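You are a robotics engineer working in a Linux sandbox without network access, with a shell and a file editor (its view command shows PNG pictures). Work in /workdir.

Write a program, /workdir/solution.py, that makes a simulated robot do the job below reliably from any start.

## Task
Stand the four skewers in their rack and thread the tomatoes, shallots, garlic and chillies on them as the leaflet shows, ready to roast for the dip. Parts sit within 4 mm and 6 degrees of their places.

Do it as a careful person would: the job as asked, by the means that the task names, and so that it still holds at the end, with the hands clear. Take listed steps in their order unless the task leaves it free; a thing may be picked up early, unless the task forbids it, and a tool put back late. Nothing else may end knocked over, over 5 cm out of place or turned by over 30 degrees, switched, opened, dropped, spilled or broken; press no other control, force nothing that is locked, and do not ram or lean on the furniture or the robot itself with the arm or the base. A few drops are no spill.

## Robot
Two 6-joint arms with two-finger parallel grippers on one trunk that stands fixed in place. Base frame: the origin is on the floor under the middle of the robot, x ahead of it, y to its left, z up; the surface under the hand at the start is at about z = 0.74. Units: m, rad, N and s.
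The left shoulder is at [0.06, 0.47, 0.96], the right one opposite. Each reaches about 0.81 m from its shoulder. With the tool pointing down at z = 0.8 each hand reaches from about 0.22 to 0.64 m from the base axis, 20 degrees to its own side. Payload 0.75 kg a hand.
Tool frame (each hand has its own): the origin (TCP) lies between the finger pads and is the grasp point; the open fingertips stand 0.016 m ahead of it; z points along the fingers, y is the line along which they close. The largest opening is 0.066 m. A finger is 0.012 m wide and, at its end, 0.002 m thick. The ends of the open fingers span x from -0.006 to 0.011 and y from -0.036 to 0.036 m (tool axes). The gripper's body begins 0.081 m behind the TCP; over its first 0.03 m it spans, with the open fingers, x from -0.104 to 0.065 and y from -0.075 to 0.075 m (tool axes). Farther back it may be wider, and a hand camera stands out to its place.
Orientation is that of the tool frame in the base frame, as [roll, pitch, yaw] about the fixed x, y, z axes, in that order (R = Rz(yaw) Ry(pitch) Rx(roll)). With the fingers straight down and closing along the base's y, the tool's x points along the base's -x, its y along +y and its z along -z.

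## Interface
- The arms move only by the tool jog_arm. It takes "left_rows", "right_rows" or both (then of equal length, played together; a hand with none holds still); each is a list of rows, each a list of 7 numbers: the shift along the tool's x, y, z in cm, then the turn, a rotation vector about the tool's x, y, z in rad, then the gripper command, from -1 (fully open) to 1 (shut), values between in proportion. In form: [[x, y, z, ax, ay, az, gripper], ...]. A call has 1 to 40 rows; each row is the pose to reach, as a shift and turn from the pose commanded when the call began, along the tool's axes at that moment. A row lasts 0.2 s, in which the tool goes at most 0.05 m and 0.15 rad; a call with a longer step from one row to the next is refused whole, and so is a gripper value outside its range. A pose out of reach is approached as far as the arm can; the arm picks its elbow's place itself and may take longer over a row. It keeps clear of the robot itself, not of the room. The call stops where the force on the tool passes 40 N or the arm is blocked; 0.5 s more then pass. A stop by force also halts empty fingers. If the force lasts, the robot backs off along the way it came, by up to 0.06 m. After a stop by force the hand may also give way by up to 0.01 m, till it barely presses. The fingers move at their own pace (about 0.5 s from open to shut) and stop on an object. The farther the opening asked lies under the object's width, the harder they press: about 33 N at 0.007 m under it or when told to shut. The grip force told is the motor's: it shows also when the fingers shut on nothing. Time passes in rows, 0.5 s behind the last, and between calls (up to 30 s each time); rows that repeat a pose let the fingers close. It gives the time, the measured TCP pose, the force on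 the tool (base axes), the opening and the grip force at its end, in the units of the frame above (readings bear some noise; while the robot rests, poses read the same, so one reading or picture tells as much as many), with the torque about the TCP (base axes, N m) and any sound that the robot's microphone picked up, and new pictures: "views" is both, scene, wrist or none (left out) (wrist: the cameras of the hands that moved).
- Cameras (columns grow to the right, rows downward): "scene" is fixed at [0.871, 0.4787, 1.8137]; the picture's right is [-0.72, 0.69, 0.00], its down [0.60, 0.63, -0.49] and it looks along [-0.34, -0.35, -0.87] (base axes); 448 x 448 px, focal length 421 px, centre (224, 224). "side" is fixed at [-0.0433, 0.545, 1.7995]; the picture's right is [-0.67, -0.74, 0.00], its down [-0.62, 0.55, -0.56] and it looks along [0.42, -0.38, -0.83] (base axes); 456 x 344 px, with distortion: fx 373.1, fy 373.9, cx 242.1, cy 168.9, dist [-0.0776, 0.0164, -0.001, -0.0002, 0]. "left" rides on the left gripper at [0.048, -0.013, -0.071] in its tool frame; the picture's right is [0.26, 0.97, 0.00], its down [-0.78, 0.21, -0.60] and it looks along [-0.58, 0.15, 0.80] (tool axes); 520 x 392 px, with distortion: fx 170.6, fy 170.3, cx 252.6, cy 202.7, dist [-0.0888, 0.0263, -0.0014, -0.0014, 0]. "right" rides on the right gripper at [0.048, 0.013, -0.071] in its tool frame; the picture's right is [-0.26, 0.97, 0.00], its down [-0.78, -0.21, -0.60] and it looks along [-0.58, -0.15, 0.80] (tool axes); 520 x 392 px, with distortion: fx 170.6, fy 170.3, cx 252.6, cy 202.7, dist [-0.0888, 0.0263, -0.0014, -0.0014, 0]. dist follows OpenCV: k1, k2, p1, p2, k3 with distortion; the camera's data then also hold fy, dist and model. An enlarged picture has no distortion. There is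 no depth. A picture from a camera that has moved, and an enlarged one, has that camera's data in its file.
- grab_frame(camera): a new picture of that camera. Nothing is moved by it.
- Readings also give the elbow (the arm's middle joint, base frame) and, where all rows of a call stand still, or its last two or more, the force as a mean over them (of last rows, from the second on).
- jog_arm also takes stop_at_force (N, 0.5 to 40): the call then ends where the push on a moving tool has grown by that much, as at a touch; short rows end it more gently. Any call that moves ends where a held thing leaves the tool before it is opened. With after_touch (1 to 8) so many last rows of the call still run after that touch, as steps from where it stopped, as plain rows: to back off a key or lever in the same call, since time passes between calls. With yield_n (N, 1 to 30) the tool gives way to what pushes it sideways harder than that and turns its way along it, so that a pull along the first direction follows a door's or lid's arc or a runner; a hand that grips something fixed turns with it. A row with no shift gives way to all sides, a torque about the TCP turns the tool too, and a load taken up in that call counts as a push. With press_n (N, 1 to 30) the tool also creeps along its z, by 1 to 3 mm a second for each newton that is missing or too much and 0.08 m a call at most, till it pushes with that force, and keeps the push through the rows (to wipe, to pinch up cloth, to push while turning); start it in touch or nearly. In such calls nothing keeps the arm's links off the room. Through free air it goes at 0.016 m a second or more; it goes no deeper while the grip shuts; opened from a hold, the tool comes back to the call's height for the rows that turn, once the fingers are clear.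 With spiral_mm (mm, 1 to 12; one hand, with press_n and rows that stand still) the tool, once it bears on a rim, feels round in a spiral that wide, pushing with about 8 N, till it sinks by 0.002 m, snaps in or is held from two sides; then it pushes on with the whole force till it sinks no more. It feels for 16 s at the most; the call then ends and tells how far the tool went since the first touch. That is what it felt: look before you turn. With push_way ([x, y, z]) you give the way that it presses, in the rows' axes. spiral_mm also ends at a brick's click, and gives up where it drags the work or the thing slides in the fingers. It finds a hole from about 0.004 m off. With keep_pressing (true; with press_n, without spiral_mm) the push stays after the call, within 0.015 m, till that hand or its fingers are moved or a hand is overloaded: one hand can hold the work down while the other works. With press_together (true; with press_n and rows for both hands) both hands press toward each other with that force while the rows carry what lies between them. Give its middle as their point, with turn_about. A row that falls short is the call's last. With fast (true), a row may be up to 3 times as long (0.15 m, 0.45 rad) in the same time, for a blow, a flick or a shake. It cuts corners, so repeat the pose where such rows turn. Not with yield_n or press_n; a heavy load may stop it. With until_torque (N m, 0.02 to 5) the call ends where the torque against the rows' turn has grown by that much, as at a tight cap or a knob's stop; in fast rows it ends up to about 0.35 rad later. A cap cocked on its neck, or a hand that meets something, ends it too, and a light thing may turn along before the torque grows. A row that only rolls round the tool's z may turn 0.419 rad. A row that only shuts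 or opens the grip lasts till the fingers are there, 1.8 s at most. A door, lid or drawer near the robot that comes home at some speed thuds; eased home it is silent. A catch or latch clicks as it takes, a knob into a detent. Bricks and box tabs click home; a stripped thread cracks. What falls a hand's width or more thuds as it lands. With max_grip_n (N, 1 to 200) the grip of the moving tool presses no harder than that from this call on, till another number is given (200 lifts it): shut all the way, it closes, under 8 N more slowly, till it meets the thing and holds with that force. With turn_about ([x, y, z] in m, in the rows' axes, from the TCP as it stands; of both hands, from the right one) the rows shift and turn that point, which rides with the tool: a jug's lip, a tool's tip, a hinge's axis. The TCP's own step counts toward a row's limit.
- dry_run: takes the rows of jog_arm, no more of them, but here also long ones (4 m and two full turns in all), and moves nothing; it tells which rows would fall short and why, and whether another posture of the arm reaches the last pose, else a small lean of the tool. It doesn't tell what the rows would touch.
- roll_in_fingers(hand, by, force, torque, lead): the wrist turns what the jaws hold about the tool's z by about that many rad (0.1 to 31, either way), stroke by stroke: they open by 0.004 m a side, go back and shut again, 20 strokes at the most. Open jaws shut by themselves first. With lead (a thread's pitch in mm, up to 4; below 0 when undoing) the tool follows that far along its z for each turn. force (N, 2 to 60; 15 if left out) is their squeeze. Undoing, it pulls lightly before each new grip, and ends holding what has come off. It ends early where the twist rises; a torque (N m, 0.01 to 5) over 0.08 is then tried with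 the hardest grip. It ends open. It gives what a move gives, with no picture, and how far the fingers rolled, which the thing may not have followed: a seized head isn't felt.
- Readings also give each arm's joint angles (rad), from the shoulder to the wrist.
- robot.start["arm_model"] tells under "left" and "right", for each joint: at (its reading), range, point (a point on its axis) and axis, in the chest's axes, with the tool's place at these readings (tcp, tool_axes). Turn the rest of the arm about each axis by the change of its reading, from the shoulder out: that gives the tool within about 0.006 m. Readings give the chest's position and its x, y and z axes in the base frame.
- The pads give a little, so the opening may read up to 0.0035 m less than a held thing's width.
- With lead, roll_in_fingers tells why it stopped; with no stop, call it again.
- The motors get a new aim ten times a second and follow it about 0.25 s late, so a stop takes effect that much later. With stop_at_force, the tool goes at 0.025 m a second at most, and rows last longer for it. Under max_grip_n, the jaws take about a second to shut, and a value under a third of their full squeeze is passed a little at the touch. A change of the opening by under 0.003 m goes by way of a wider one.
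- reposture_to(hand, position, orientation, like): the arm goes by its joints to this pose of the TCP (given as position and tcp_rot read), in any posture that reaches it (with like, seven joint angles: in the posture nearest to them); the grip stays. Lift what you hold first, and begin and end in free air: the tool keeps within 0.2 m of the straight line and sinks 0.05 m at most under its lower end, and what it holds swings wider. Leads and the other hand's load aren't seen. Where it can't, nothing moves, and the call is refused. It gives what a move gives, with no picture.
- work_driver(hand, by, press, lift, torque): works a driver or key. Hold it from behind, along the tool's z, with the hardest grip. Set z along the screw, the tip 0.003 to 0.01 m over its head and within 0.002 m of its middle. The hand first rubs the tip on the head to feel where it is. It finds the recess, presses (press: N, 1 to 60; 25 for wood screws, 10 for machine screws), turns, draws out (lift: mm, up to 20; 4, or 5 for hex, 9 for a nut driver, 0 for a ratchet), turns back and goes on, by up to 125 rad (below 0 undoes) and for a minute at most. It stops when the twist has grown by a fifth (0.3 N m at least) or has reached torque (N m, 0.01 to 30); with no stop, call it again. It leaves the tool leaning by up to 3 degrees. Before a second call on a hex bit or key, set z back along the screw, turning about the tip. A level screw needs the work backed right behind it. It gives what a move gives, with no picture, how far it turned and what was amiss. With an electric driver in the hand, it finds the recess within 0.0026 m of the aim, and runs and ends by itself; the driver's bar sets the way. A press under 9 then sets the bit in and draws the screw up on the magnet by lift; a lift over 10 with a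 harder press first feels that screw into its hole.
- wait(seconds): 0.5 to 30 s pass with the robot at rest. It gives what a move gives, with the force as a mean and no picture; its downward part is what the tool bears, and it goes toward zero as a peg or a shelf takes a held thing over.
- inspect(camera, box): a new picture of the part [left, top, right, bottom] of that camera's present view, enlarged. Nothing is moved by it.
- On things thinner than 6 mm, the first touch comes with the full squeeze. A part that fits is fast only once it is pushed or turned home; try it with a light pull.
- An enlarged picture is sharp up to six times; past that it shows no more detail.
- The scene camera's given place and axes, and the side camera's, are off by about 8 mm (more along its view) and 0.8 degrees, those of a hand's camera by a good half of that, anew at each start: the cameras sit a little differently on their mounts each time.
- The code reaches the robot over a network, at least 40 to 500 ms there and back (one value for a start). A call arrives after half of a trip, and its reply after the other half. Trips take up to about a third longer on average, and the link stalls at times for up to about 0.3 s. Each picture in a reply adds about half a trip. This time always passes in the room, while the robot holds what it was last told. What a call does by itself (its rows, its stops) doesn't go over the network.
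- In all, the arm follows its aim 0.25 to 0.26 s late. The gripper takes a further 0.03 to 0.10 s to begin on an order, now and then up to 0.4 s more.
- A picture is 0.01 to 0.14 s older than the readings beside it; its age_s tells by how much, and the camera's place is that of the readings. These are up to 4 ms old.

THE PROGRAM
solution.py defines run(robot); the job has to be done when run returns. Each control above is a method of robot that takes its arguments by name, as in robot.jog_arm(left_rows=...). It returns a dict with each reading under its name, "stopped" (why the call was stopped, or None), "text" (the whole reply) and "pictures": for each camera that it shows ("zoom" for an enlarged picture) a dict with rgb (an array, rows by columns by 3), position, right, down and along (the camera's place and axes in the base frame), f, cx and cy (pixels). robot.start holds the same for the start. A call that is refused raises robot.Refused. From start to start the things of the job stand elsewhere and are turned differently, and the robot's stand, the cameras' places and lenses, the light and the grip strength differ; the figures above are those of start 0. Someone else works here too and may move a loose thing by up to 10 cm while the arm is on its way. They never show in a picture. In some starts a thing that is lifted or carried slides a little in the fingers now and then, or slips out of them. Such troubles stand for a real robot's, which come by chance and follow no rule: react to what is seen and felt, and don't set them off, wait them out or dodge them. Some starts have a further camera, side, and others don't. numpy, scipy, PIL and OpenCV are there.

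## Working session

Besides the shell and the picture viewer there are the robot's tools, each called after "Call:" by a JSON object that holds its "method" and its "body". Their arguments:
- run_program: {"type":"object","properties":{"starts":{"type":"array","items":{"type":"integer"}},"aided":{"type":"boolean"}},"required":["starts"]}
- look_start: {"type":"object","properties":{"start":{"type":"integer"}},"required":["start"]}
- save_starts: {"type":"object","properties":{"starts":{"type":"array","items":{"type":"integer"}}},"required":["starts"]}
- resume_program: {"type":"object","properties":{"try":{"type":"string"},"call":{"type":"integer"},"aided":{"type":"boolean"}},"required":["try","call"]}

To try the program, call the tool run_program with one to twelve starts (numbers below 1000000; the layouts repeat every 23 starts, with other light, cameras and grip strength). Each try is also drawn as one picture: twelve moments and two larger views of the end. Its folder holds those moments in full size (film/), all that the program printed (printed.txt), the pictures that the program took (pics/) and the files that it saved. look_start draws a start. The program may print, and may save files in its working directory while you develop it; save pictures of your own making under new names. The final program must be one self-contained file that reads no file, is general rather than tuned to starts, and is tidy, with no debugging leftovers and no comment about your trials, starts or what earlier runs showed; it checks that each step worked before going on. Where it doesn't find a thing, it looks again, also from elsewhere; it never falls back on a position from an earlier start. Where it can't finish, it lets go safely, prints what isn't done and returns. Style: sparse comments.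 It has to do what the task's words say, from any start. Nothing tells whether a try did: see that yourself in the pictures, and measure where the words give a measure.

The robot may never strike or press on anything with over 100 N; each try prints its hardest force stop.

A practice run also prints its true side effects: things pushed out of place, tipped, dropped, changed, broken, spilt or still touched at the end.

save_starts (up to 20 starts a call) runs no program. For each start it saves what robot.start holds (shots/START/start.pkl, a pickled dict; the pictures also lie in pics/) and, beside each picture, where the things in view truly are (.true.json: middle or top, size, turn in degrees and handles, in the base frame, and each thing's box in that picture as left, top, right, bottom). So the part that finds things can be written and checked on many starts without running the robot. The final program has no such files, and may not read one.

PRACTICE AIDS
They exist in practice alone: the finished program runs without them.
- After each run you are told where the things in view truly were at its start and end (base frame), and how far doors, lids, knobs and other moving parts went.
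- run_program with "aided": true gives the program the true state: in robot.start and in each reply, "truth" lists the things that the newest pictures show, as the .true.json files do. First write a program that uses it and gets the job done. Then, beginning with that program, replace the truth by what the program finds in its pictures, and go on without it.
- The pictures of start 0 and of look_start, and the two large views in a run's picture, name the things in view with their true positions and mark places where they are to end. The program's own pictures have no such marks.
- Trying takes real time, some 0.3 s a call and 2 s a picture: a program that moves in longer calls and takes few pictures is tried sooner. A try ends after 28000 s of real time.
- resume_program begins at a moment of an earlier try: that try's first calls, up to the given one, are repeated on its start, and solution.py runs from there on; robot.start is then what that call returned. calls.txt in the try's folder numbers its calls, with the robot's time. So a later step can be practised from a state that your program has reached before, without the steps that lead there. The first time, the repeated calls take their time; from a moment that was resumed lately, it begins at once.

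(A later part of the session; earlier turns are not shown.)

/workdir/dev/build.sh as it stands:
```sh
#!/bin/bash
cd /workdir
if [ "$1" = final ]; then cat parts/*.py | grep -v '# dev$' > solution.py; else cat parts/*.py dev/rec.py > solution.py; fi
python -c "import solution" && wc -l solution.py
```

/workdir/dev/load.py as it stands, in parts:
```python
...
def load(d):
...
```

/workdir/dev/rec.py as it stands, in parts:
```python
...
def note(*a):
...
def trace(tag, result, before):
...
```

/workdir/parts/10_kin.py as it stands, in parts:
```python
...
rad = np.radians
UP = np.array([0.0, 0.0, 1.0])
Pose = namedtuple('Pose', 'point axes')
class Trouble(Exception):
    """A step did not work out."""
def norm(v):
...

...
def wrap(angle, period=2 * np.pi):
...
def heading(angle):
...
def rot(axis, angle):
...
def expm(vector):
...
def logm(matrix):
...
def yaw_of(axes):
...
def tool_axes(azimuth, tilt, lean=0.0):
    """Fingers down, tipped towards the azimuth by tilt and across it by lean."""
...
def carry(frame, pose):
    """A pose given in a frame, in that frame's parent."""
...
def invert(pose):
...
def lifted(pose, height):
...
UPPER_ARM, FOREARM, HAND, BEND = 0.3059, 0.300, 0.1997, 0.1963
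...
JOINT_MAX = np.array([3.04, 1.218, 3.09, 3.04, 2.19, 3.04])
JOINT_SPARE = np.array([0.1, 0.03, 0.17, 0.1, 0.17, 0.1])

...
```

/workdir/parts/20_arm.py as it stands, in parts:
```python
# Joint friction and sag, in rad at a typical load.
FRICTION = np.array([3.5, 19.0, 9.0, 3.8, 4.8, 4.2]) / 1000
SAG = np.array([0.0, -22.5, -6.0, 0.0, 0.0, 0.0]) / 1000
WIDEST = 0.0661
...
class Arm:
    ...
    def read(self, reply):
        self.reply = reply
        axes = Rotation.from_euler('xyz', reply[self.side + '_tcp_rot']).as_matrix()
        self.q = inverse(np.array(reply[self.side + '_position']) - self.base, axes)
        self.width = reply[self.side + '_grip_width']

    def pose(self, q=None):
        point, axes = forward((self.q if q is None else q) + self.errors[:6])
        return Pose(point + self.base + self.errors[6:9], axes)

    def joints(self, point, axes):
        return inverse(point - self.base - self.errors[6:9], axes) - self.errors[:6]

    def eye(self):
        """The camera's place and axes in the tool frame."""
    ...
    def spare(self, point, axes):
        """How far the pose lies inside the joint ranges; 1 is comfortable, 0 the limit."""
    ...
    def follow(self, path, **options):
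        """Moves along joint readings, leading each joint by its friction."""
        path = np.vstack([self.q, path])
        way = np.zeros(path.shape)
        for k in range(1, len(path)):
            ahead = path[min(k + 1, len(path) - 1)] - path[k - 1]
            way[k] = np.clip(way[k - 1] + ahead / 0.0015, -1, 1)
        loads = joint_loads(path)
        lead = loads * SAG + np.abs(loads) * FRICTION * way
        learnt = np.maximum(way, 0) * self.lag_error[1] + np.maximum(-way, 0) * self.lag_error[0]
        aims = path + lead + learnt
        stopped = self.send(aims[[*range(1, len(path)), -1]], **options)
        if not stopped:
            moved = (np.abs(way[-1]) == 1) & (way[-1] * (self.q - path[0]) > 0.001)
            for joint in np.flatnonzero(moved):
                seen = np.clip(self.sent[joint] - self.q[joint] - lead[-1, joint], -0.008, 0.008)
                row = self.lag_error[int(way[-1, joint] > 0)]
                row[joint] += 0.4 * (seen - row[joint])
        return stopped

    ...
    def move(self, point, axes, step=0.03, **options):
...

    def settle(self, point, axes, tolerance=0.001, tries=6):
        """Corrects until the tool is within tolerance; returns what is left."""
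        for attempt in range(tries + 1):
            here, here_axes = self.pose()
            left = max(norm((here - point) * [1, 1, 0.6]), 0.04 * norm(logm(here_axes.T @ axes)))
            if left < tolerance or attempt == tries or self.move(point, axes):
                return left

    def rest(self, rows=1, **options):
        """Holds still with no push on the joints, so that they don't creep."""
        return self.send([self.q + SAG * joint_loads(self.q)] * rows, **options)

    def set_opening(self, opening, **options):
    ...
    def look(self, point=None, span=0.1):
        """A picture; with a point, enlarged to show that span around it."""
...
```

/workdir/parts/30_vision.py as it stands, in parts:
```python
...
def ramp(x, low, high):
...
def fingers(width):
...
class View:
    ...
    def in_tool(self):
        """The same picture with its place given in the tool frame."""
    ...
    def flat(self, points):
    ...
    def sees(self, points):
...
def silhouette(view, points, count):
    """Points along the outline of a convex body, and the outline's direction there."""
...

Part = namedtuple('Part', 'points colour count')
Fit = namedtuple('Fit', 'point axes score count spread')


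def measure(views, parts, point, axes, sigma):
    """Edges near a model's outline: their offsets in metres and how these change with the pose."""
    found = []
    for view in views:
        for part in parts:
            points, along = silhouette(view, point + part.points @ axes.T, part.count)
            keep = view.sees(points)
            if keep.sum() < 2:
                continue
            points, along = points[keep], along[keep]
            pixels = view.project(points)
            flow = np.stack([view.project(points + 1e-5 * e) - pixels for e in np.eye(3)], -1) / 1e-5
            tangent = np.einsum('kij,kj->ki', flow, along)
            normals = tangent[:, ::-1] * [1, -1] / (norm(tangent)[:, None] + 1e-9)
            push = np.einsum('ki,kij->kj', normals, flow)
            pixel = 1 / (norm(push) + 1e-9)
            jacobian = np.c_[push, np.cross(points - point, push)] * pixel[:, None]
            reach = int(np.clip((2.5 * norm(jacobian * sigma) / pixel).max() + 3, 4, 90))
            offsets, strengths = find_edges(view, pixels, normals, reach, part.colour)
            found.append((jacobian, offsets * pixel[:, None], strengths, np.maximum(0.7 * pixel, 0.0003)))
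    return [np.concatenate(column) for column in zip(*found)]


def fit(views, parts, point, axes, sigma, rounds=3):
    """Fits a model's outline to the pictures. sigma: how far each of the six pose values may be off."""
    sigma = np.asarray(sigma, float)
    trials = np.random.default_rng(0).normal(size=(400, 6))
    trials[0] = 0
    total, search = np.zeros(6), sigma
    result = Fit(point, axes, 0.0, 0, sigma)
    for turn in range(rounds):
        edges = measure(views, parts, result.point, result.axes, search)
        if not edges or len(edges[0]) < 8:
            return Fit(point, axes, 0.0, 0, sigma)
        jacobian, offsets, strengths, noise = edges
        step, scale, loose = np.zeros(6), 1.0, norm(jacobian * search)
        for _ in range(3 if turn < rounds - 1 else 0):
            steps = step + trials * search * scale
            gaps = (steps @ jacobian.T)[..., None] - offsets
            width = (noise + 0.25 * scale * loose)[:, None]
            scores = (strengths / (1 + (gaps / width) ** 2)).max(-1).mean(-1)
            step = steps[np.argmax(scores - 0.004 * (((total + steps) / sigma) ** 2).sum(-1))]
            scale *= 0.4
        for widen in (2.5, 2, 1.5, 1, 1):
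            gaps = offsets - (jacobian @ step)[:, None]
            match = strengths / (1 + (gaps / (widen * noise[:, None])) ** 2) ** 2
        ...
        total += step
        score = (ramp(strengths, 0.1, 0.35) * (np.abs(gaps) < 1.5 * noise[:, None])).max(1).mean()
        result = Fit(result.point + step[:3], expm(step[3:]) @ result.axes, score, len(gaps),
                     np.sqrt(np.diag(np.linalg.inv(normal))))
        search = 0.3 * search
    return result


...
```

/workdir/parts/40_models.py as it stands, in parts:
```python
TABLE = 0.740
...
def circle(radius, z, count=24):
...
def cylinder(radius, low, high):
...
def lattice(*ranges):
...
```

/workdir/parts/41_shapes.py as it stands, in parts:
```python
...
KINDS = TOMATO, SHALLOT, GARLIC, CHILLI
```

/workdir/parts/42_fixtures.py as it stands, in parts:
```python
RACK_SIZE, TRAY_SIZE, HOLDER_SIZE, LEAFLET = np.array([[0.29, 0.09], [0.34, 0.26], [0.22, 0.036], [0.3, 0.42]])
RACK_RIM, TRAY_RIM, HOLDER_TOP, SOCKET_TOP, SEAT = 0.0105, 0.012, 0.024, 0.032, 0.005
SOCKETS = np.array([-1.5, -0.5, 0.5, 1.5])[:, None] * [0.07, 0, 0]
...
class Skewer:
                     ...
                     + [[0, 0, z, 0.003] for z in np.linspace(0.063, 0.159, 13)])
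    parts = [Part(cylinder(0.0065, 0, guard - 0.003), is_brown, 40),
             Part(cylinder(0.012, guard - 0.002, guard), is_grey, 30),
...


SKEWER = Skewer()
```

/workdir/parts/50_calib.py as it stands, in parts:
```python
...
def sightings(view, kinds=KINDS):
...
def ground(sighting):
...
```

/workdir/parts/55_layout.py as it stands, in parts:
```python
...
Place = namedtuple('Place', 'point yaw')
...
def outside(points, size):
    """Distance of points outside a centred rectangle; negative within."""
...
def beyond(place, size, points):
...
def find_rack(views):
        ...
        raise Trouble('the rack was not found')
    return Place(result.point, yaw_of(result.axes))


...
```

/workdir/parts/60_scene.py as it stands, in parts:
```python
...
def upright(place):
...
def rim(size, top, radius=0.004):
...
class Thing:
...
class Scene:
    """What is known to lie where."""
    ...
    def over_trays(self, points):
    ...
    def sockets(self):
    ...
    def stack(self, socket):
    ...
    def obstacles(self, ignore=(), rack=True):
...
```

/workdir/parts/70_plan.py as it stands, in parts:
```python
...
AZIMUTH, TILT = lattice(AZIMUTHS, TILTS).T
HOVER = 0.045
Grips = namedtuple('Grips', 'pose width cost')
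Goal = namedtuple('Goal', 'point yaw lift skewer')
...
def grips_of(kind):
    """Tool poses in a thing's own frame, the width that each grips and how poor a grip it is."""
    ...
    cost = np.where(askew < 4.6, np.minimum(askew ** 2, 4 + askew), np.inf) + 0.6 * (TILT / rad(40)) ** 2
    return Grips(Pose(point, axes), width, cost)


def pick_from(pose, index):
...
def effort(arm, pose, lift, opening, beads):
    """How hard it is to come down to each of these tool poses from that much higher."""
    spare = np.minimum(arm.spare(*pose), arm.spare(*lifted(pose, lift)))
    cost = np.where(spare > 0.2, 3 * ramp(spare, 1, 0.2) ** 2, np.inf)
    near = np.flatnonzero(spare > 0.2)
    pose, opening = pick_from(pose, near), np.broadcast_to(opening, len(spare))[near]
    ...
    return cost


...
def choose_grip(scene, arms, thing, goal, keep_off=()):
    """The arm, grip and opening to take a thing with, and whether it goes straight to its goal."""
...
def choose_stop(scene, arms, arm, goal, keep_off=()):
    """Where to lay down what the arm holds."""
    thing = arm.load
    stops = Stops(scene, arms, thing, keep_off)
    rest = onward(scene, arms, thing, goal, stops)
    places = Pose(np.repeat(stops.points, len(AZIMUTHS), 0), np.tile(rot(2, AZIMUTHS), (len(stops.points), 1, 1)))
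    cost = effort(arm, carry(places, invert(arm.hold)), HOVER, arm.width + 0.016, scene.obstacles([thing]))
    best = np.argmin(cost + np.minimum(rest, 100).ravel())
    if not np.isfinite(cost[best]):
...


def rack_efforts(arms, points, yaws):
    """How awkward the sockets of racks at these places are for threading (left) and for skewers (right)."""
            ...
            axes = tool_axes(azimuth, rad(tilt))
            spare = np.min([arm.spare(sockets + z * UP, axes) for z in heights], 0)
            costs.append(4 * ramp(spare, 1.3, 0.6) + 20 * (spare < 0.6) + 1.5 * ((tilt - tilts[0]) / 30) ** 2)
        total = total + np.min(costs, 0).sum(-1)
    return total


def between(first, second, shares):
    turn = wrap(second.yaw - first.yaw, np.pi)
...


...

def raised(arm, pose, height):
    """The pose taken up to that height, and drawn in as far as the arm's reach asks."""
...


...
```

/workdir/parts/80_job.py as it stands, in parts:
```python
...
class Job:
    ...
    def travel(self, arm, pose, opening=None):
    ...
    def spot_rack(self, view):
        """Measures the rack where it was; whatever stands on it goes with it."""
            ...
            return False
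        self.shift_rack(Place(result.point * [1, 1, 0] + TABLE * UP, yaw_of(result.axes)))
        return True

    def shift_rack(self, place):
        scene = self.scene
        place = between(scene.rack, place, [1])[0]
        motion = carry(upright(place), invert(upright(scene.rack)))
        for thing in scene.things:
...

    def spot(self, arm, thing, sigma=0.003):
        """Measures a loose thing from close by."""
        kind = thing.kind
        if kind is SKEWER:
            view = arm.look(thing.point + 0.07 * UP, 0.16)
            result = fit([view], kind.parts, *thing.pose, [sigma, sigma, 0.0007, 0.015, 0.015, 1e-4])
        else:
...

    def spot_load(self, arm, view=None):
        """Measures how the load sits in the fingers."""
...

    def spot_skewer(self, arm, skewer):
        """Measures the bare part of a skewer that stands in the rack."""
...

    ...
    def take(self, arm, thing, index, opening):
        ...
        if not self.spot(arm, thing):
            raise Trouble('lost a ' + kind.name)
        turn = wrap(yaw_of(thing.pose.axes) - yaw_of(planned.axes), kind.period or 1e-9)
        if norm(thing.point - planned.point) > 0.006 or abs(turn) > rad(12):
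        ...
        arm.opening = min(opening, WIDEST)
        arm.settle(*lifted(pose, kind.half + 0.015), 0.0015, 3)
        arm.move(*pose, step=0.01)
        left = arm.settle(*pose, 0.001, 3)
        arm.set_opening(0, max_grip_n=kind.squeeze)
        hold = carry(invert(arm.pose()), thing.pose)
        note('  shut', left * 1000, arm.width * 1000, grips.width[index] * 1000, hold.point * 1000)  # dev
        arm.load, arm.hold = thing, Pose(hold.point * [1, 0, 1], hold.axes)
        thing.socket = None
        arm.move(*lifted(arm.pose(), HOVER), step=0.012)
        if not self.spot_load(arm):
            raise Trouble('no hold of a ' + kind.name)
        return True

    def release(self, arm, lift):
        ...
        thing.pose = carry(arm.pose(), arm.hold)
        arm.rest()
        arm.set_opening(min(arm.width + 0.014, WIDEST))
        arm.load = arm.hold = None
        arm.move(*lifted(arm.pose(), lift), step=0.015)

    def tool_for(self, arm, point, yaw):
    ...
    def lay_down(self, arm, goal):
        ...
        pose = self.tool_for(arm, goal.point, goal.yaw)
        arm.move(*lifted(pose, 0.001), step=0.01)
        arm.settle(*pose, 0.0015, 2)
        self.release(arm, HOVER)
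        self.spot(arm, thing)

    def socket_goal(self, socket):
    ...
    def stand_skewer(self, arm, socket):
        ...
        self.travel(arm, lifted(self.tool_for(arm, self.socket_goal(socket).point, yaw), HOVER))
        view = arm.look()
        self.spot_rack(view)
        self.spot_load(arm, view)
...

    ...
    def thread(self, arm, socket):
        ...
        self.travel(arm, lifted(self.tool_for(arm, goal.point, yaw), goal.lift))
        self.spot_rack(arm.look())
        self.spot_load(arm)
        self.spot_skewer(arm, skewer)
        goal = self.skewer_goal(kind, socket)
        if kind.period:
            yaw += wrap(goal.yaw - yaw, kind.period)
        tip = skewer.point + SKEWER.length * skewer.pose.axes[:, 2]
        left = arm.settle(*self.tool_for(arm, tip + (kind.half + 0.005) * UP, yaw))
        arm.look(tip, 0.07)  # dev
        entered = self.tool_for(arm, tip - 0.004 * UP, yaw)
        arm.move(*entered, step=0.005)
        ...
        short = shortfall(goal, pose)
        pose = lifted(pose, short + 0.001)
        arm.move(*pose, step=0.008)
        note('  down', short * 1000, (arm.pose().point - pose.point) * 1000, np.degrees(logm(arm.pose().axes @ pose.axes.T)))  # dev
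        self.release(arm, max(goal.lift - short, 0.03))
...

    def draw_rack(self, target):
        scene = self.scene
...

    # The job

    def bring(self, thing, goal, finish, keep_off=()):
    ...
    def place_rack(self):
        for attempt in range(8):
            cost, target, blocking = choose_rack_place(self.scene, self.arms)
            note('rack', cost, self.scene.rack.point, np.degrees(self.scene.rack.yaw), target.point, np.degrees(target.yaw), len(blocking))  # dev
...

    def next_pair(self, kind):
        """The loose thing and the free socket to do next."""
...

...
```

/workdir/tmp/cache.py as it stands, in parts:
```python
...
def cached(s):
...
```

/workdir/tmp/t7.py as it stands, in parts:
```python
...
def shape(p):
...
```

View /workdir/tmp/a.png

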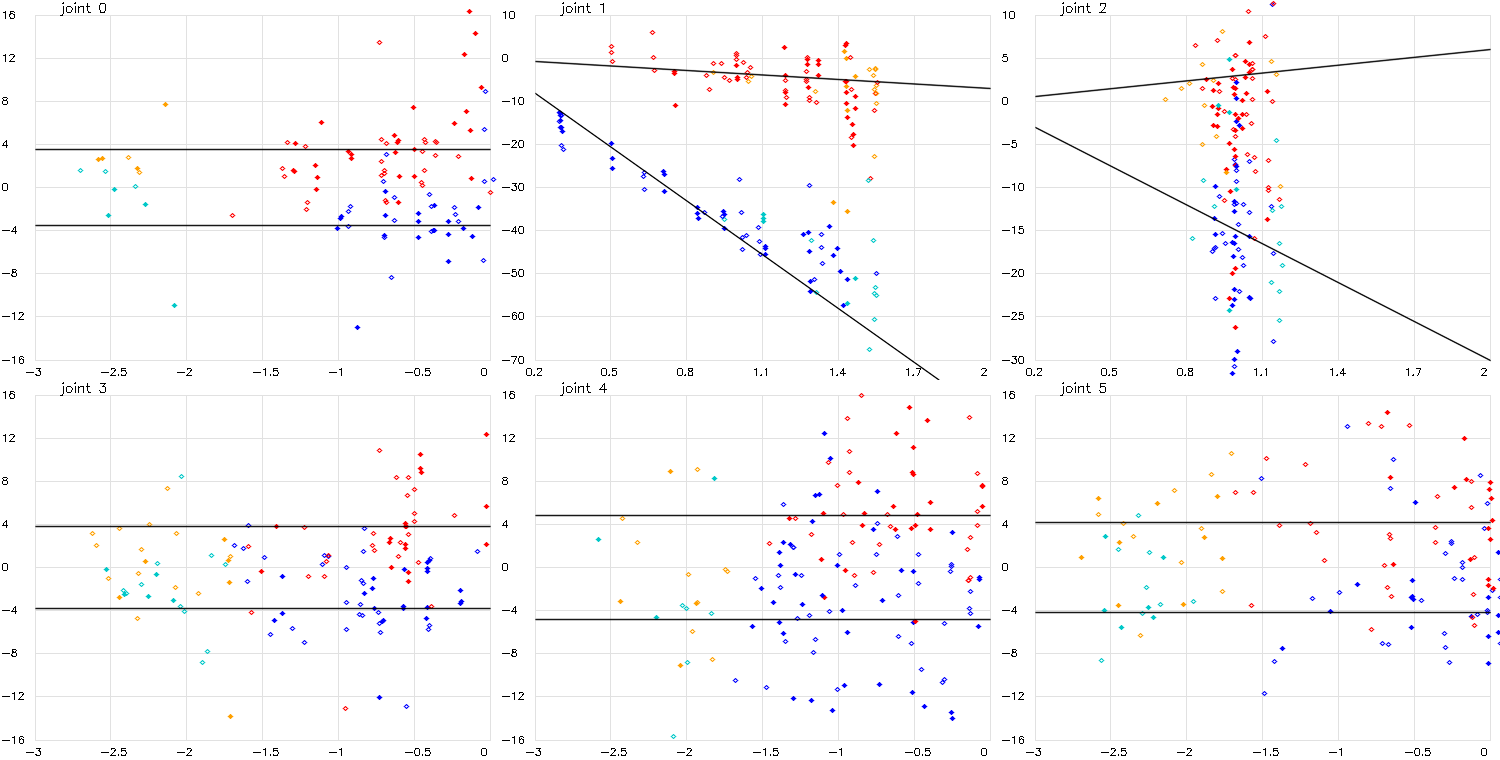

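```bash
cd /workdir && python - <<'EOF'
def sub(f,a,b):
    s=open(f).read(); assert a in s,(f,a); open(f,'w').write(s.replace(a,b))
def cut(f,a,b,new):
    s=open(f).read(); i=s.index(a); j=s.index(b,i) if b else len(s); open(f,'w').write(s[:i]+new+s[j:])
sub('parts/10_kin.py',"[0.1, 0.03, 0.17, 0.1, 0.17, 0.1]","[0.1, 0.04, 0.45, 0.1, 0.2, 0.1]")
f='parts/20_arm.py'
sub(f,"[3.5, 19.0, 9.0, 3.8, 4.8, 4.2]","[3.0, 17.0, 8.0, 3.0, 3.8, 3.5]"); sub(f,"[0.0, -22.5, -6.0,","[0.0, -21.5, -7.0,")
sub(f,"""        self.width = reply[self.side + '_grip_width']
""","""        self.width = reply[self.side + '_grip_width']
        self.holds(self.load, self.hold)

    def holds(self, thing, hold):
        self.load, self.hold = thing, hold
        if thing:
            thing.pose = carry(self.pose(), hold)
""")
sub(f,"-0.008, 0.008)","-0.012, 0.012)")
cut(f,"    def settle(","    def rest(",'''    def settle(self, pose, tolerance, height, tip=np.zeros(3), tries=6):
        """Corrects until tip, a point on the tool, is that near its place, across and in height."""
        def misses(q):
            point, axes = self.pose(q)
            gap = (pose.point + pose.axes @ tip - point - axes @ tip) / [tolerance, tolerance, height]
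            return np.r_[gap, logm(pose.axes @ axes.T) / 0.025]

        def size(miss):
            return max(norm(miss[:2]), abs(miss[2]), norm(miss[3:]))

        for attempt in range(tries):
            miss = misses(self.q)
            if size(miss) < 1:
                return True
            slopes = np.array([miss - misses(self.q + 1e-5 * e) for e in np.eye(6)]).T / 1e-5
            # The shoulder and the elbow stick the most, so they are used last.
            for joints in ([0, 3, 4, 5], [0, 2, 3, 4, 5], [0, 1, 2, 3, 4, 5]):
                step = np.zeros(6)
                system = np.r_[slopes[:, joints] * [[3], [3], [1], [1], [1], [1]], 10 * np.eye(len(joints))]
                step[joints] = np.linalg.lstsq(system, np.r_[miss * [3, 3, 1, 1, 1, 1], step[joints]], rcond=None)[0]
                if size(miss - slopes @ step) < 0.7:
                    break
            if self.move(*pose, step=0.012) if norm(miss[:3] * [tolerance, tolerance, height]) > 0.012 else self.follow([self.q + step]):
                return False
        return size(misses(self.q)) < 1

    def lower(self, pose, step=0.008):
        """Goes down to a pose, the last bit in short moves so as not to overshoot."""
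        for share in (0.004, 0, 0):
            gap = self.pose().point[2] - pose.point[2]
            if gap > share + 0.0012 and self.move(*lifted(pose, share), step=step):
                break
        return self.pose().point[2] - pose.point[2]

''')
f='parts/30_vision.py'
sub(f,"Part = namedtuple('Part', 'points colour count')\nFit = namedtuple('Fit', 'point axes score count spread')",
"Part = namedtuple('Part', 'points colour count behind', defaults=[None])\nFit = namedtuple('Fit', 'point axes score count scores')")
sub(f,"def measure(views, parts, point, axes, sigma):","def measure(views, parts, point, axes, pivot, sigma):")
sub(f,'''        for part in parts:
            points, along = silhouette(view, point + part.points @ axes.T, part.count)
            keep = view.sees(points)
''','''        for number, part in enumerate(parts):
            points, along = silhouette(view, point + part.points @ axes.T, part.count)
            keep = view.sees(points)
            if part.behind is not None:
                cover = cv2.convexHull(view.flat(point + part.behind @ axes.T).astype(np.float32))
                keep &= [cv2.pointPolygonTest(cover, p, True) < -0.005 for p in view.flat(points).tolist()]
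''')
sub(f,"np.cross(points - point, push)","np.cross(points - point - axes @ pivot, push)")
sub(f,"strengths, np.maximum(0.7 * pixel, 0.0003)))","strengths, np.maximum(0.7 * pixel, 0.0003),\n                          np.full(len(points), number)))")
sub(f,'''def fit(views, parts, point, axes, sigma, rounds=3):
    """Fits a model's outline to the pictures. sigma: how far each of the six pose values may be off."""''','''def fit(views, parts, point, axes, sigma, rounds=3, pivot=np.zeros(3)):
    """Fits a model's outline to the pictures. sigma: how far it may be shifted, and turned about pivot."""''')
sub(f,"    result = Fit(point, axes, 0.0, 0, sigma)\n","    result = nothing = Fit(point, axes, 0.0, 0, np.zeros(len(parts)))\n")
sub(f,"result.axes, search)","result.axes, pivot, search)")
sub(f,"            return Fit(point, axes, 0.0, 0, sigma)\n        jacobian, offsets, strengths, noise = edges","            return nothing\n        jacobian, offsets, strengths, noise, numbers = edges")
cut(f,"        score = (ramp(strengths","        search = 0.3",'''        good = (ramp(strengths, 0.1, 0.35) * (np.abs(gaps) < 1.5 * noise[:, None])).max(1)
        scores = np.bincount(numbers, good, len(parts)) / np.maximum(np.bincount(numbers, None, len(parts)), 1)
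        turned = expm(step[3:]) @ result.axes
        result = Fit(result.point + step[:3] + (result.axes - turned) @ pivot, turned, good.mean(), len(good), scores)
''')
f='parts/42_fixtures.py'
sub(f,"0.032, 0.005","0.032, 0.008")
cut(f,"    parts = [Part(cyl","\n\nSKEWER",'''    disc = cylinder(0.012, guard - 0.002, guard)
    parts = [Part(cylinder(0.0065, 0, guard - 0.003), is_brown, 40, disc), Part(disc, is_grey, 30),
             Part(np.r_[cylinder(0.002, guard + 0.004, length - 0.012), circle(0.0003, length)], None, 80)]
''')
f='parts/70_plan.py'
sub(f,"    return Grips(Pose(point","    if kind is SKEWER:\n        cost += 4 * ramp(TILT, rad(20), 0)\n    return Grips(Pose(point")
sub(f,"np.where(spare > 0.2, 3 * ramp(spare, 1, 0.2) ** 2, np.inf)\n    near = np.flatnonzero(spare > 0.2)","np.where(spare > 0.15, 4 * ramp(spare, 1, 0.15) ** 2, np.inf)\n    near = np.flatnonzero(spare > 0.15)")
cut(f,"            spare = np.min([arm.spare(sockets","        total = total",'''            spare = np.min([arm.spare(sockets + z * UP, axes) for z in heights], 0)
            beyond_reach = np.maximum(norm(sockets + heights[1] * UP - HAND * axes[..., 2] - arm.base) - 0.6, 0)
            costs.append(8 * ramp(spare, 1.1, 0.3) ** 2 + 150 * beyond_reach + 1.2 * ((tilt - tilts[0]) / 30) ** 2)
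''')
cut(f,"def between(","def raised(",'''Drag = namedtuple('Drag', 'cost arm grip way blocking')


def dragged(rack, arms, shifts, steps=10):
    """The ways of a rack drawn by points that far along it; it trails like a cart."""
    grips = rack.point + arms[:, None] * heading(rack.yaw)
    yaws = [np.full(len(arms), rack.yaw)]
    for _ in range(steps):
        across = (shifts * heading(yaws[-1] + np.pi / 2)).sum(-1) / steps
        yaws.append(yaws[-1] + across * arms / (arms ** 2 + 0.08 ** 2))
    yaws = np.array(yaws).T
    grips = grips[:, None] + shifts[:, None] * np.linspace(0, 1, steps + 1)[:, None]
    return grips - arms[:, None, None] * heading(yaws), yaws


def rack_grip(scene, arms, along, way):
    """The best grip on that socket for drawing the rack that way."""
    axes = tool_axes(AZIMUTH, TILT)
    grips = Pose([along, 0, SOCKET_TOP - 0.008] - axes @ [0.003, 0, 0.008], axes)
    beads = scene.obstacles([t for t in scene.things if t.socket is None and t.kind is not SKEWER
                             and beyond(way[0], RACK_SIZE, t.point) > 0.06], rack=False)
    costs = [(TILT / rad(40)) ** 2 + np.max([effort(arm, carry(upright(place), grips), HOVER, 0.05, beads)
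                                             for place in way[::5]], 0) for arm in arms]
    side, index = np.unravel_index(np.argmin(costs), np.shape(costs))
    return costs[side][index], arms[side], pick_from(grips, index)


def choose_drag(scene, arms):
    """The drag that best brings the rack into both arms' reach, or None if it stands well."""
    rack = scene.rack
    along, x, y = lattice(SOCKETS[:, 0], *[np.arange(-0.18, 0.181, 0.015)] * 2).T
    points, yaws = dragged(rack, along, np.c_[x, y, 0 * x])
    edge = rim(RACK_SIZE, 0, 0)[::4, :3]
    outlines = points[:, ::2, None] + edge @ rot(2, -yaws[:, ::2])
    room = np.minimum(scene.over_trays(outlines), outlines[..., 0] - scene.front + 0.03).min(-1)
    free = np.flatnonzero(room[:, 1:].min(-1) > min(room[0, 0] - 0.001, 0.012))
    costs = rack_efforts(arms, points[free, -1], yaws[free, -1]) + 8 * np.hypot(x, y)[free] + 3
    loose = [t for t in scene.things if t.socket is None and t.kind is not SKEWER]
    spots = np.array([t.point for t in loose]).reshape(-1, 3)
    local = ((spots - points[free, :, None]) @ rot(2, yaws[free]))
    hit = outside(local, RACK_SIZE).min(1) < np.array([t.kind.reach + 0.008 for t in loose])
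    costs += 1.5 * hit.sum(-1)
    best = Drag(rack_efforts(arms, rack.point[None], np.array([rack.yaw]))[0], None, None, None, None)
    for k in np.argsort(costs)[:60]:
        if costs[k] < best.cost:
            way = [Place(*place) for place in zip(points[free[k]], yaws[free[k]])]
            cost, arm, grip = rack_grip(scene, arms, along[free[k]], way)
            if costs[k] + cost < best.cost:
                best = Drag(costs[k] + cost, arm, grip, way, [t for t, h in zip(loose, hit[k]) if h])
    note('  drag cost', best.cost)  # dev
    return best if best.arm else None


''')
f='parts/80_job.py'
sub(f,"        place = between(scene.rack, place, [1])[0]\n","        place = Place(place.point * [1, 1, 0] + TABLE * UP, scene.rack.yaw + wrap(place.yaw - scene.rack.yaw, np.pi))\n")
sub(f,"Place(result.point * [1, 1, 0] + TABLE * UP, yaw_of","Place(result.point, yaw_of")
cut(f,"    def spot_load(","    def spot_skewer",'''    def spot_load(self, arm):
        """Measures how the load sits in the fingers."""
        kind = arm.load.kind
        if kind is SKEWER:
            view, sigma = arm.look(arm.load.point + 0.04 * UP, 0.13), [0.002, 0.0005, 0.002, 0.01, 0.05, 0.01]
        else:
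            view, sigma = arm.look(arm.load.point, 2 * kind.reach + 0.03), [0.0012, 0.0007, 0.0012, 0.04, 0.06, 0.04]
        result = fit([view.in_tool()], kind.parts, *arm.hold, sigma, pivot=kind.grip * UP)
        trace('load ' + kind.name, result, arm.hold)  # dev
        if result.score < 0.55 or result.count < 15:
            return False
        arm.holds(arm.load, Pose(*result[:2]))
        return True

    def find_again(self, arm, thing):
        """Looks round for a vegetable that is not where it was."""
        known = [t for t in self.scene.things if t is not thing and t.kind is not SKEWER]
        view = arm.look()
        seen = [ground(s) for s in sightings(view, [thing.kind])
                if all(norm(np.cross((t.point - view.point) @ view.axes, s.ray)) > 0.012 for t in known)]
        if not seen:
            raise Trouble('lost a ' + thing.kind.name)
        thing.pose = Pose(min(seen, key=lambda point: norm(point - thing.point)), thing.pose.axes)
        self.spot(arm, thing, 0.005)

''')
sub(f,"""            raise Trouble('lost a ' + kind.name)
        turn""","""            self.find_again(arm, thing)
            return False
        turn""")
cut(f,"        arm.settle(*lifted(pose, kind.half","        arm.set_opening(0, max_grip_n=kind","""        arm.move(*lifted(pose, kind.half + 0.015))
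        arm.settle(lifted(pose, kind.half + 0.015), 0.002, 0.006, tries=3)
        left = arm.lower(pose)
""")
sub(f,"arm.load, arm.hold = thing, Pose(hold.point * [1, 0, 1], hold.axes)","arm.holds(thing, Pose(hold.point - [0, (hold.point + kind.grip * hold.axes[:, 2])[1], 0], hold.axes))")
sub(f,"grips.width[index] * 1000, hold.point * 1000)","grips.width[index] * 1000, (arm.pose().point - pose.point) * 1000)")
sub(f,"""            raise Trouble('no hold of a ' + kind.name)""","""            note('no hold?')  # dev""")
sub(f,"""        thing = arm.load
        thing.pose = carry(arm.pose(), arm.hold)
        arm.rest()
        arm.set_opening(min(arm.width + 0.014, WIDEST))
        arm.load = arm.hold = None
""","""        arm.rest()
        arm.holds(None, None)
        arm.set_opening(min(arm.width + 0.014, WIDEST))
""")
sub(f,"""        arm.move(*lifted(pose, 0.001), step=0.01)
        arm.settle(*pose, 0.0015, 2)
""","""        arm.lower(pose)
""")
cut(f,"        view = arm.look()\n        self.spot_rack(view)","        self.release(arm, HOVER)\n        skewer.socket","""        self.spot_rack(arm.look())
        self.spot_load(arm)
        pose = self.tool_for(arm, self.socket_goal(socket).point, yaw)
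        ok = arm.settle(lifted(pose, SOCKET_TOP - SEAT + 0.008), 0.0012, 0.005, arm.hold.point)
        arm.look(self.socket_goal(socket).point + 0.035 * UP, 0.08)  # dev
        arm.move(*lifted(arm.pose(), -0.018), step=0.006)
        note('  entered', cost, ok, (skewer.point - self.socket_goal(socket).point) * 1000)  # dev
        arm.lower(pose)
        note('  stood', (skewer.point - self.socket_goal(socket).point) * 1000)  # dev
""")
cut(f,"        left = arm.settle(*self.tool_for(arm, tip","        self.spot_load(arm)\n        pose = self.tool_for(arm, goal.point, yaw)\n        short","""        mouth = arm.hold.point - kind.half * arm.hold.axes[:, 2]
        ok = arm.settle(self.tool_for(arm, tip + (kind.half + 0.008) * UP, yaw), 0.0012, 0.004, mouth)
        arm.look(tip, 0.07)  # dev
        arm.move(*lifted(arm.pose(), tip[2] - 0.003 - piece.point[2]), step=0.005)
        note('  entered', cost, ok, (piece.point - tip) * 1000)  # dev
""")
sub(f,"""        pose = lifted(pose, short + 0.001)
        arm.move(*pose, step=0.008)
""","""        pose = lifted(pose, short)
        arm.lower(pose)
""")
cut(f,"    def draw_rack(","    # The job",'''    def draw_rack(self, drag):
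        scene, arm, grip = self.scene, drag.arm, drag.grip
        self.travel(arm, lifted(carry(upright(scene.rack), grip), HOVER + 0.02), 0.05)
        if not self.spot_rack(arm.look()) or norm(scene.rack.point - drag.way[0].point) > 0.01:
            return
        pose = carry(upright(scene.rack), grip)
        arm.move(*lifted(pose, 0.03))
        arm.settle(lifted(pose, 0.03), 0.002, 0.006, tries=3)
        arm.lower(pose)
        arm.set_opening(0, max_grip_n=200)
        note('  rack grip', arm.side, grip.point, arm.width * 1000)  # dev
        way = np.array([arm.joints(*carry(upright(place), grip)) for place in drag.way])
        arm.follow(np.linspace(way[:-1], way[1:], 3)[1:].swapaxes(0, 1).reshape(-1, 6))
        arm.follow([2 * way[-1] - arm.q])
        note('  drawn', (arm.pose().point - arm.pose(way[-1]).point) * 1000)  # dev
        self.shift_rack(drag.way[-1])
        arm.rest()
        arm.set_opening(0.05)
        arm.move(*raised(arm, arm.pose(), 0.93))
        arm.set_opening(WIDEST)
        view = arm.look()
        if not self.spot_rack(view):
            self.shift_rack(find_rack([view]))
        note('  rack now', scene.rack.point, np.degrees(scene.rack.yaw))  # dev

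''')
cut(f,"            cost, target, blocking = ","    def next_pair",'''            drag = choose_drag(self.scene, self.arms)
            if not drag:
                return
            note('rack', self.scene.rack.point, np.degrees(self.scene.rack.yaw), drag.way[-1].point, np.degrees(drag.way[-1].yaw), len(drag.blocking))  # dev
            if drag.blocking:
                self.bring(drag.blocking[0], None, None, drag.way)
            else:
                self.draw_rack(drag)

''')
EOF
dev/build.sh
cat > tmp/t10.py <<'EOF'
import sys,time; sys.path.insert(0,'tmp'); from cache import *
from numpy import degrees as deg
G['note']=lambda *a:None
for s in STARTS:
    calls,log,arms,T,views,things=cached(s); A=list(arms.values()); sc=Scene(views)
    sc.things+=[Thing(k,p,rot(2,yaw_of(ax))) for k,p,ax in things]
    t0=time.time(); print(s,'rack',np.round(sc.rack.point[:2],2),round(deg(sc.rack.yaw)),end=' ')
    for n in range(8):
        d=choose_drag(sc,A)
        if not d: break
        if d.blocking:
            t=d.blocking[0]; arm,g,op,direct,c=choose_grip(sc,A,t,None,d.way); arm.load=t; arm.hold=invert(pick_from(grips_of(t.kind).pose,g)); arm.width=grips_of(t.kind).width[g]
            st=choose_stop(sc,A,arm,None,d.way); t.pose=Pose(st.point,rot(2,st.yaw)); print('clr',t.kind.name,end=' ')
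        else: sc.rack=d.way[-1]; print('drag',d.arm.side[0],np.round(d.grip.point[0],2),round(deg(np.arccos(-d.grip.axes[2,2]))),'->',np.round(sc.rack.point[:2],2),round(deg(sc.rack.yaw)),'%.1f'%d.cost,end=' ')
    print('eff %.1f'%rack_efforts(A,sc.rack.point[None],np.array([sc.rack.yaw]))[0],'%.0fs'%(time.time()-t0)); out=[]
    so=sc.sockets(); order=np.argsort(-norm(so-A[1].base)); sk=[t for t in sc.things if t.kind is SKEWER]; sk.sort(key=lambda t:-t.point[1])
    for i,t in zip(order,sk):
        arm,g,op,direct,c=choose_grip(sc,A,t,Goal(so[i],0,HOVER,None)); t.socket=i; t.pose=Pose(so[i],np.eye(3)); out.append('%s%d:%.0f'%(arm.side[0],round(deg(TILT[g])),c))
    z=so[0,2]+SKEWER.guard
    for kind in KINDS:
        out.append('| '+kind.name[0])
        for i,t in zip(order,[t for t in sc.things if t.kind is kind]):
            skw=sc.stack(i)[0]; goal=Goal(so[i]*[1,1,0]+(z+kind.half)*UP,sc.rack.yaw+rad(70),so[0,2]+SKEWER.length+0.012-z,skw)
            for n in range(3):
                try: arm,g,op,direct,c=choose_grip(sc,A,t,goal)
                except Trouble as e: out.append('FAIL%s'%np.round(t.point,2)); break
                out.append('%s%d:%.0f%s'%(arm.side[0],round(deg(TILT[g])),c,'' if direct else '>'))
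                if direct: break
                arm.load=t; arm.hold=invert(pick_from(grips_of(t.kind).pose,g)); arm.width=grips_of(t.kind).width[g]
                st=choose_stop(sc,A,arm,goal); t.pose=Pose(st.point,rot(2,st.yaw))
            t.socket=i; t.pose=Pose(goal.point,rot(2,goal.yaw))
        z+=2*kind.half
    print('   ',' '.join(out),'%.0fs'%(time.time()-t0))
EOF
time python tmp/t10.py 2>&1 | tail -40
```

```text
1643 solution.py
0 rack [0.52 0.07] 1 drag l -0.1 0 -> [0.41 0.06] 5 6.6 eff 2.7 0s
    r42:1 r28:1 r20:1 r20:1 | t l28:1 l42:1 l42:1 l28:1 | s l28:1 l10:1 l-12:2 l28:2 | g r-12:5> l35:1 l0:1 l35:6> l0:0 l-12:0 | c r42:3 r35:8 r20:1 r20:5> l0:0 10s
2 rack [0.42 0.03] 167 drag l -0.11 20 -> [0.42 0.07] 197 6.1 eff 2.2 0s
    r50:1 r28:1 r20:1 r20:1 | t l28:1 l42:1 l42:1 l28:1 | s l20:1 l0:0 l0:1 l10:0 | g l20:1 l0:8 l0:2 l0:0 | c l28:1 r42:1 r20:1 r10:0 3s
3 rack [0.51 0.03] 90 drag r -0.1 10 -> [0.42 0.02] 31 6.1 eff 1.6 1s
    r42:1 r20:1 r20:1 r20:1 | t l28:1 l42:1 l35:1 l28:1 | s l20:1 l10:1 l50:7> l10:1 l35:1 | g l20:1 l10:1 l10:5> l10:1 l35:5> r0:0 | c l20:1 r35:1 r-12:5 r-12:2 10s
5 rack [0.56 0.02] 9 clr chilli drag l 0.03 35 -> [0.48 0.04] 23 18.7 drag l -0.04 10 -> [0.47 0.03] 26 10.3 eff 7.2 2s
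    r50:1 r35:1 r20:1 r20:1 | t l35:1 l42:1 l42:1 l42:1 | s l28:1 l20:1 l20:2 l35:1 | g l35:1 l20:1 l20:4 l10:1 | c l28:2 r42:2 r20:1 r0:0 3s
8 rack [0.48 0.15] 90 clr garlic clr shallot clr chilli clr chilli drag l 0.04 0 -> [0.38 0.12] 122 5.7 eff 1.7 9s
    l42:1 r35:1 r28:1 r20:1 | t l28:1 l42:1 l42:1 l42:1 | s l-12:1 l0:0 l0:0 l10:1 | g l10:1 l0:0 l0:0 l35:2 | c r20:5> l0:0 l0:0 l0:0 r28:1 13s
12 rack [0.53 0.05] 89 clr chilli drag l -0.04 20 -> [ 0.42 -0.01] 63 6.6 eff 2.2 1s
    r35:1 r20:1 r20:1 r20:1 | t l28:1 l42:1 l42:1 l42:1 | s l10:1 l-12:1 l20:1 l35:1 | g l20:1 l-12:1 l20:1 l42:5> r0:0 | c l10:0 r10:5> l10:0 r10:1 l42:2 7s
14 rack [0.47 0.  ] 91 clr chilli drag r -0.03 10 -> [0.42 0.01] 75 6.1 eff 2.5 2s
    r35:1 r20:1 r20:1 r20:1 | t l28:1 l42:1 l42:1 l42:1 | s l0:0 l10:1 l35:5> l-12:1 l50:7> r0:0 | g l20:1 l20:6 l-12:1 l28:1 | c l20:1 r0:4> l0:0 r-12:3 r0:0 12s
18 rack [0.5  0.15] 91 clr tomato clr shallot clr garlic drag l 0.11 0 -> [0.41 0.17] 148 9.7 eff 5.3 8s
    l35:1 r42:1 r42:1 r42:1 | t l28:1 l0:1 l42:1 l42:1 | s l0:0 l0:0 l10:1 l0:0 | g l0:0 l10:1 l28:6> l10:1 l10:2 | c l-12:1 r0:4> l0:0 r0:4> l10:0 r10:4> l0:0 20s
real	2m8.517s
user	2m58.588s
sys	0m1.178s
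```

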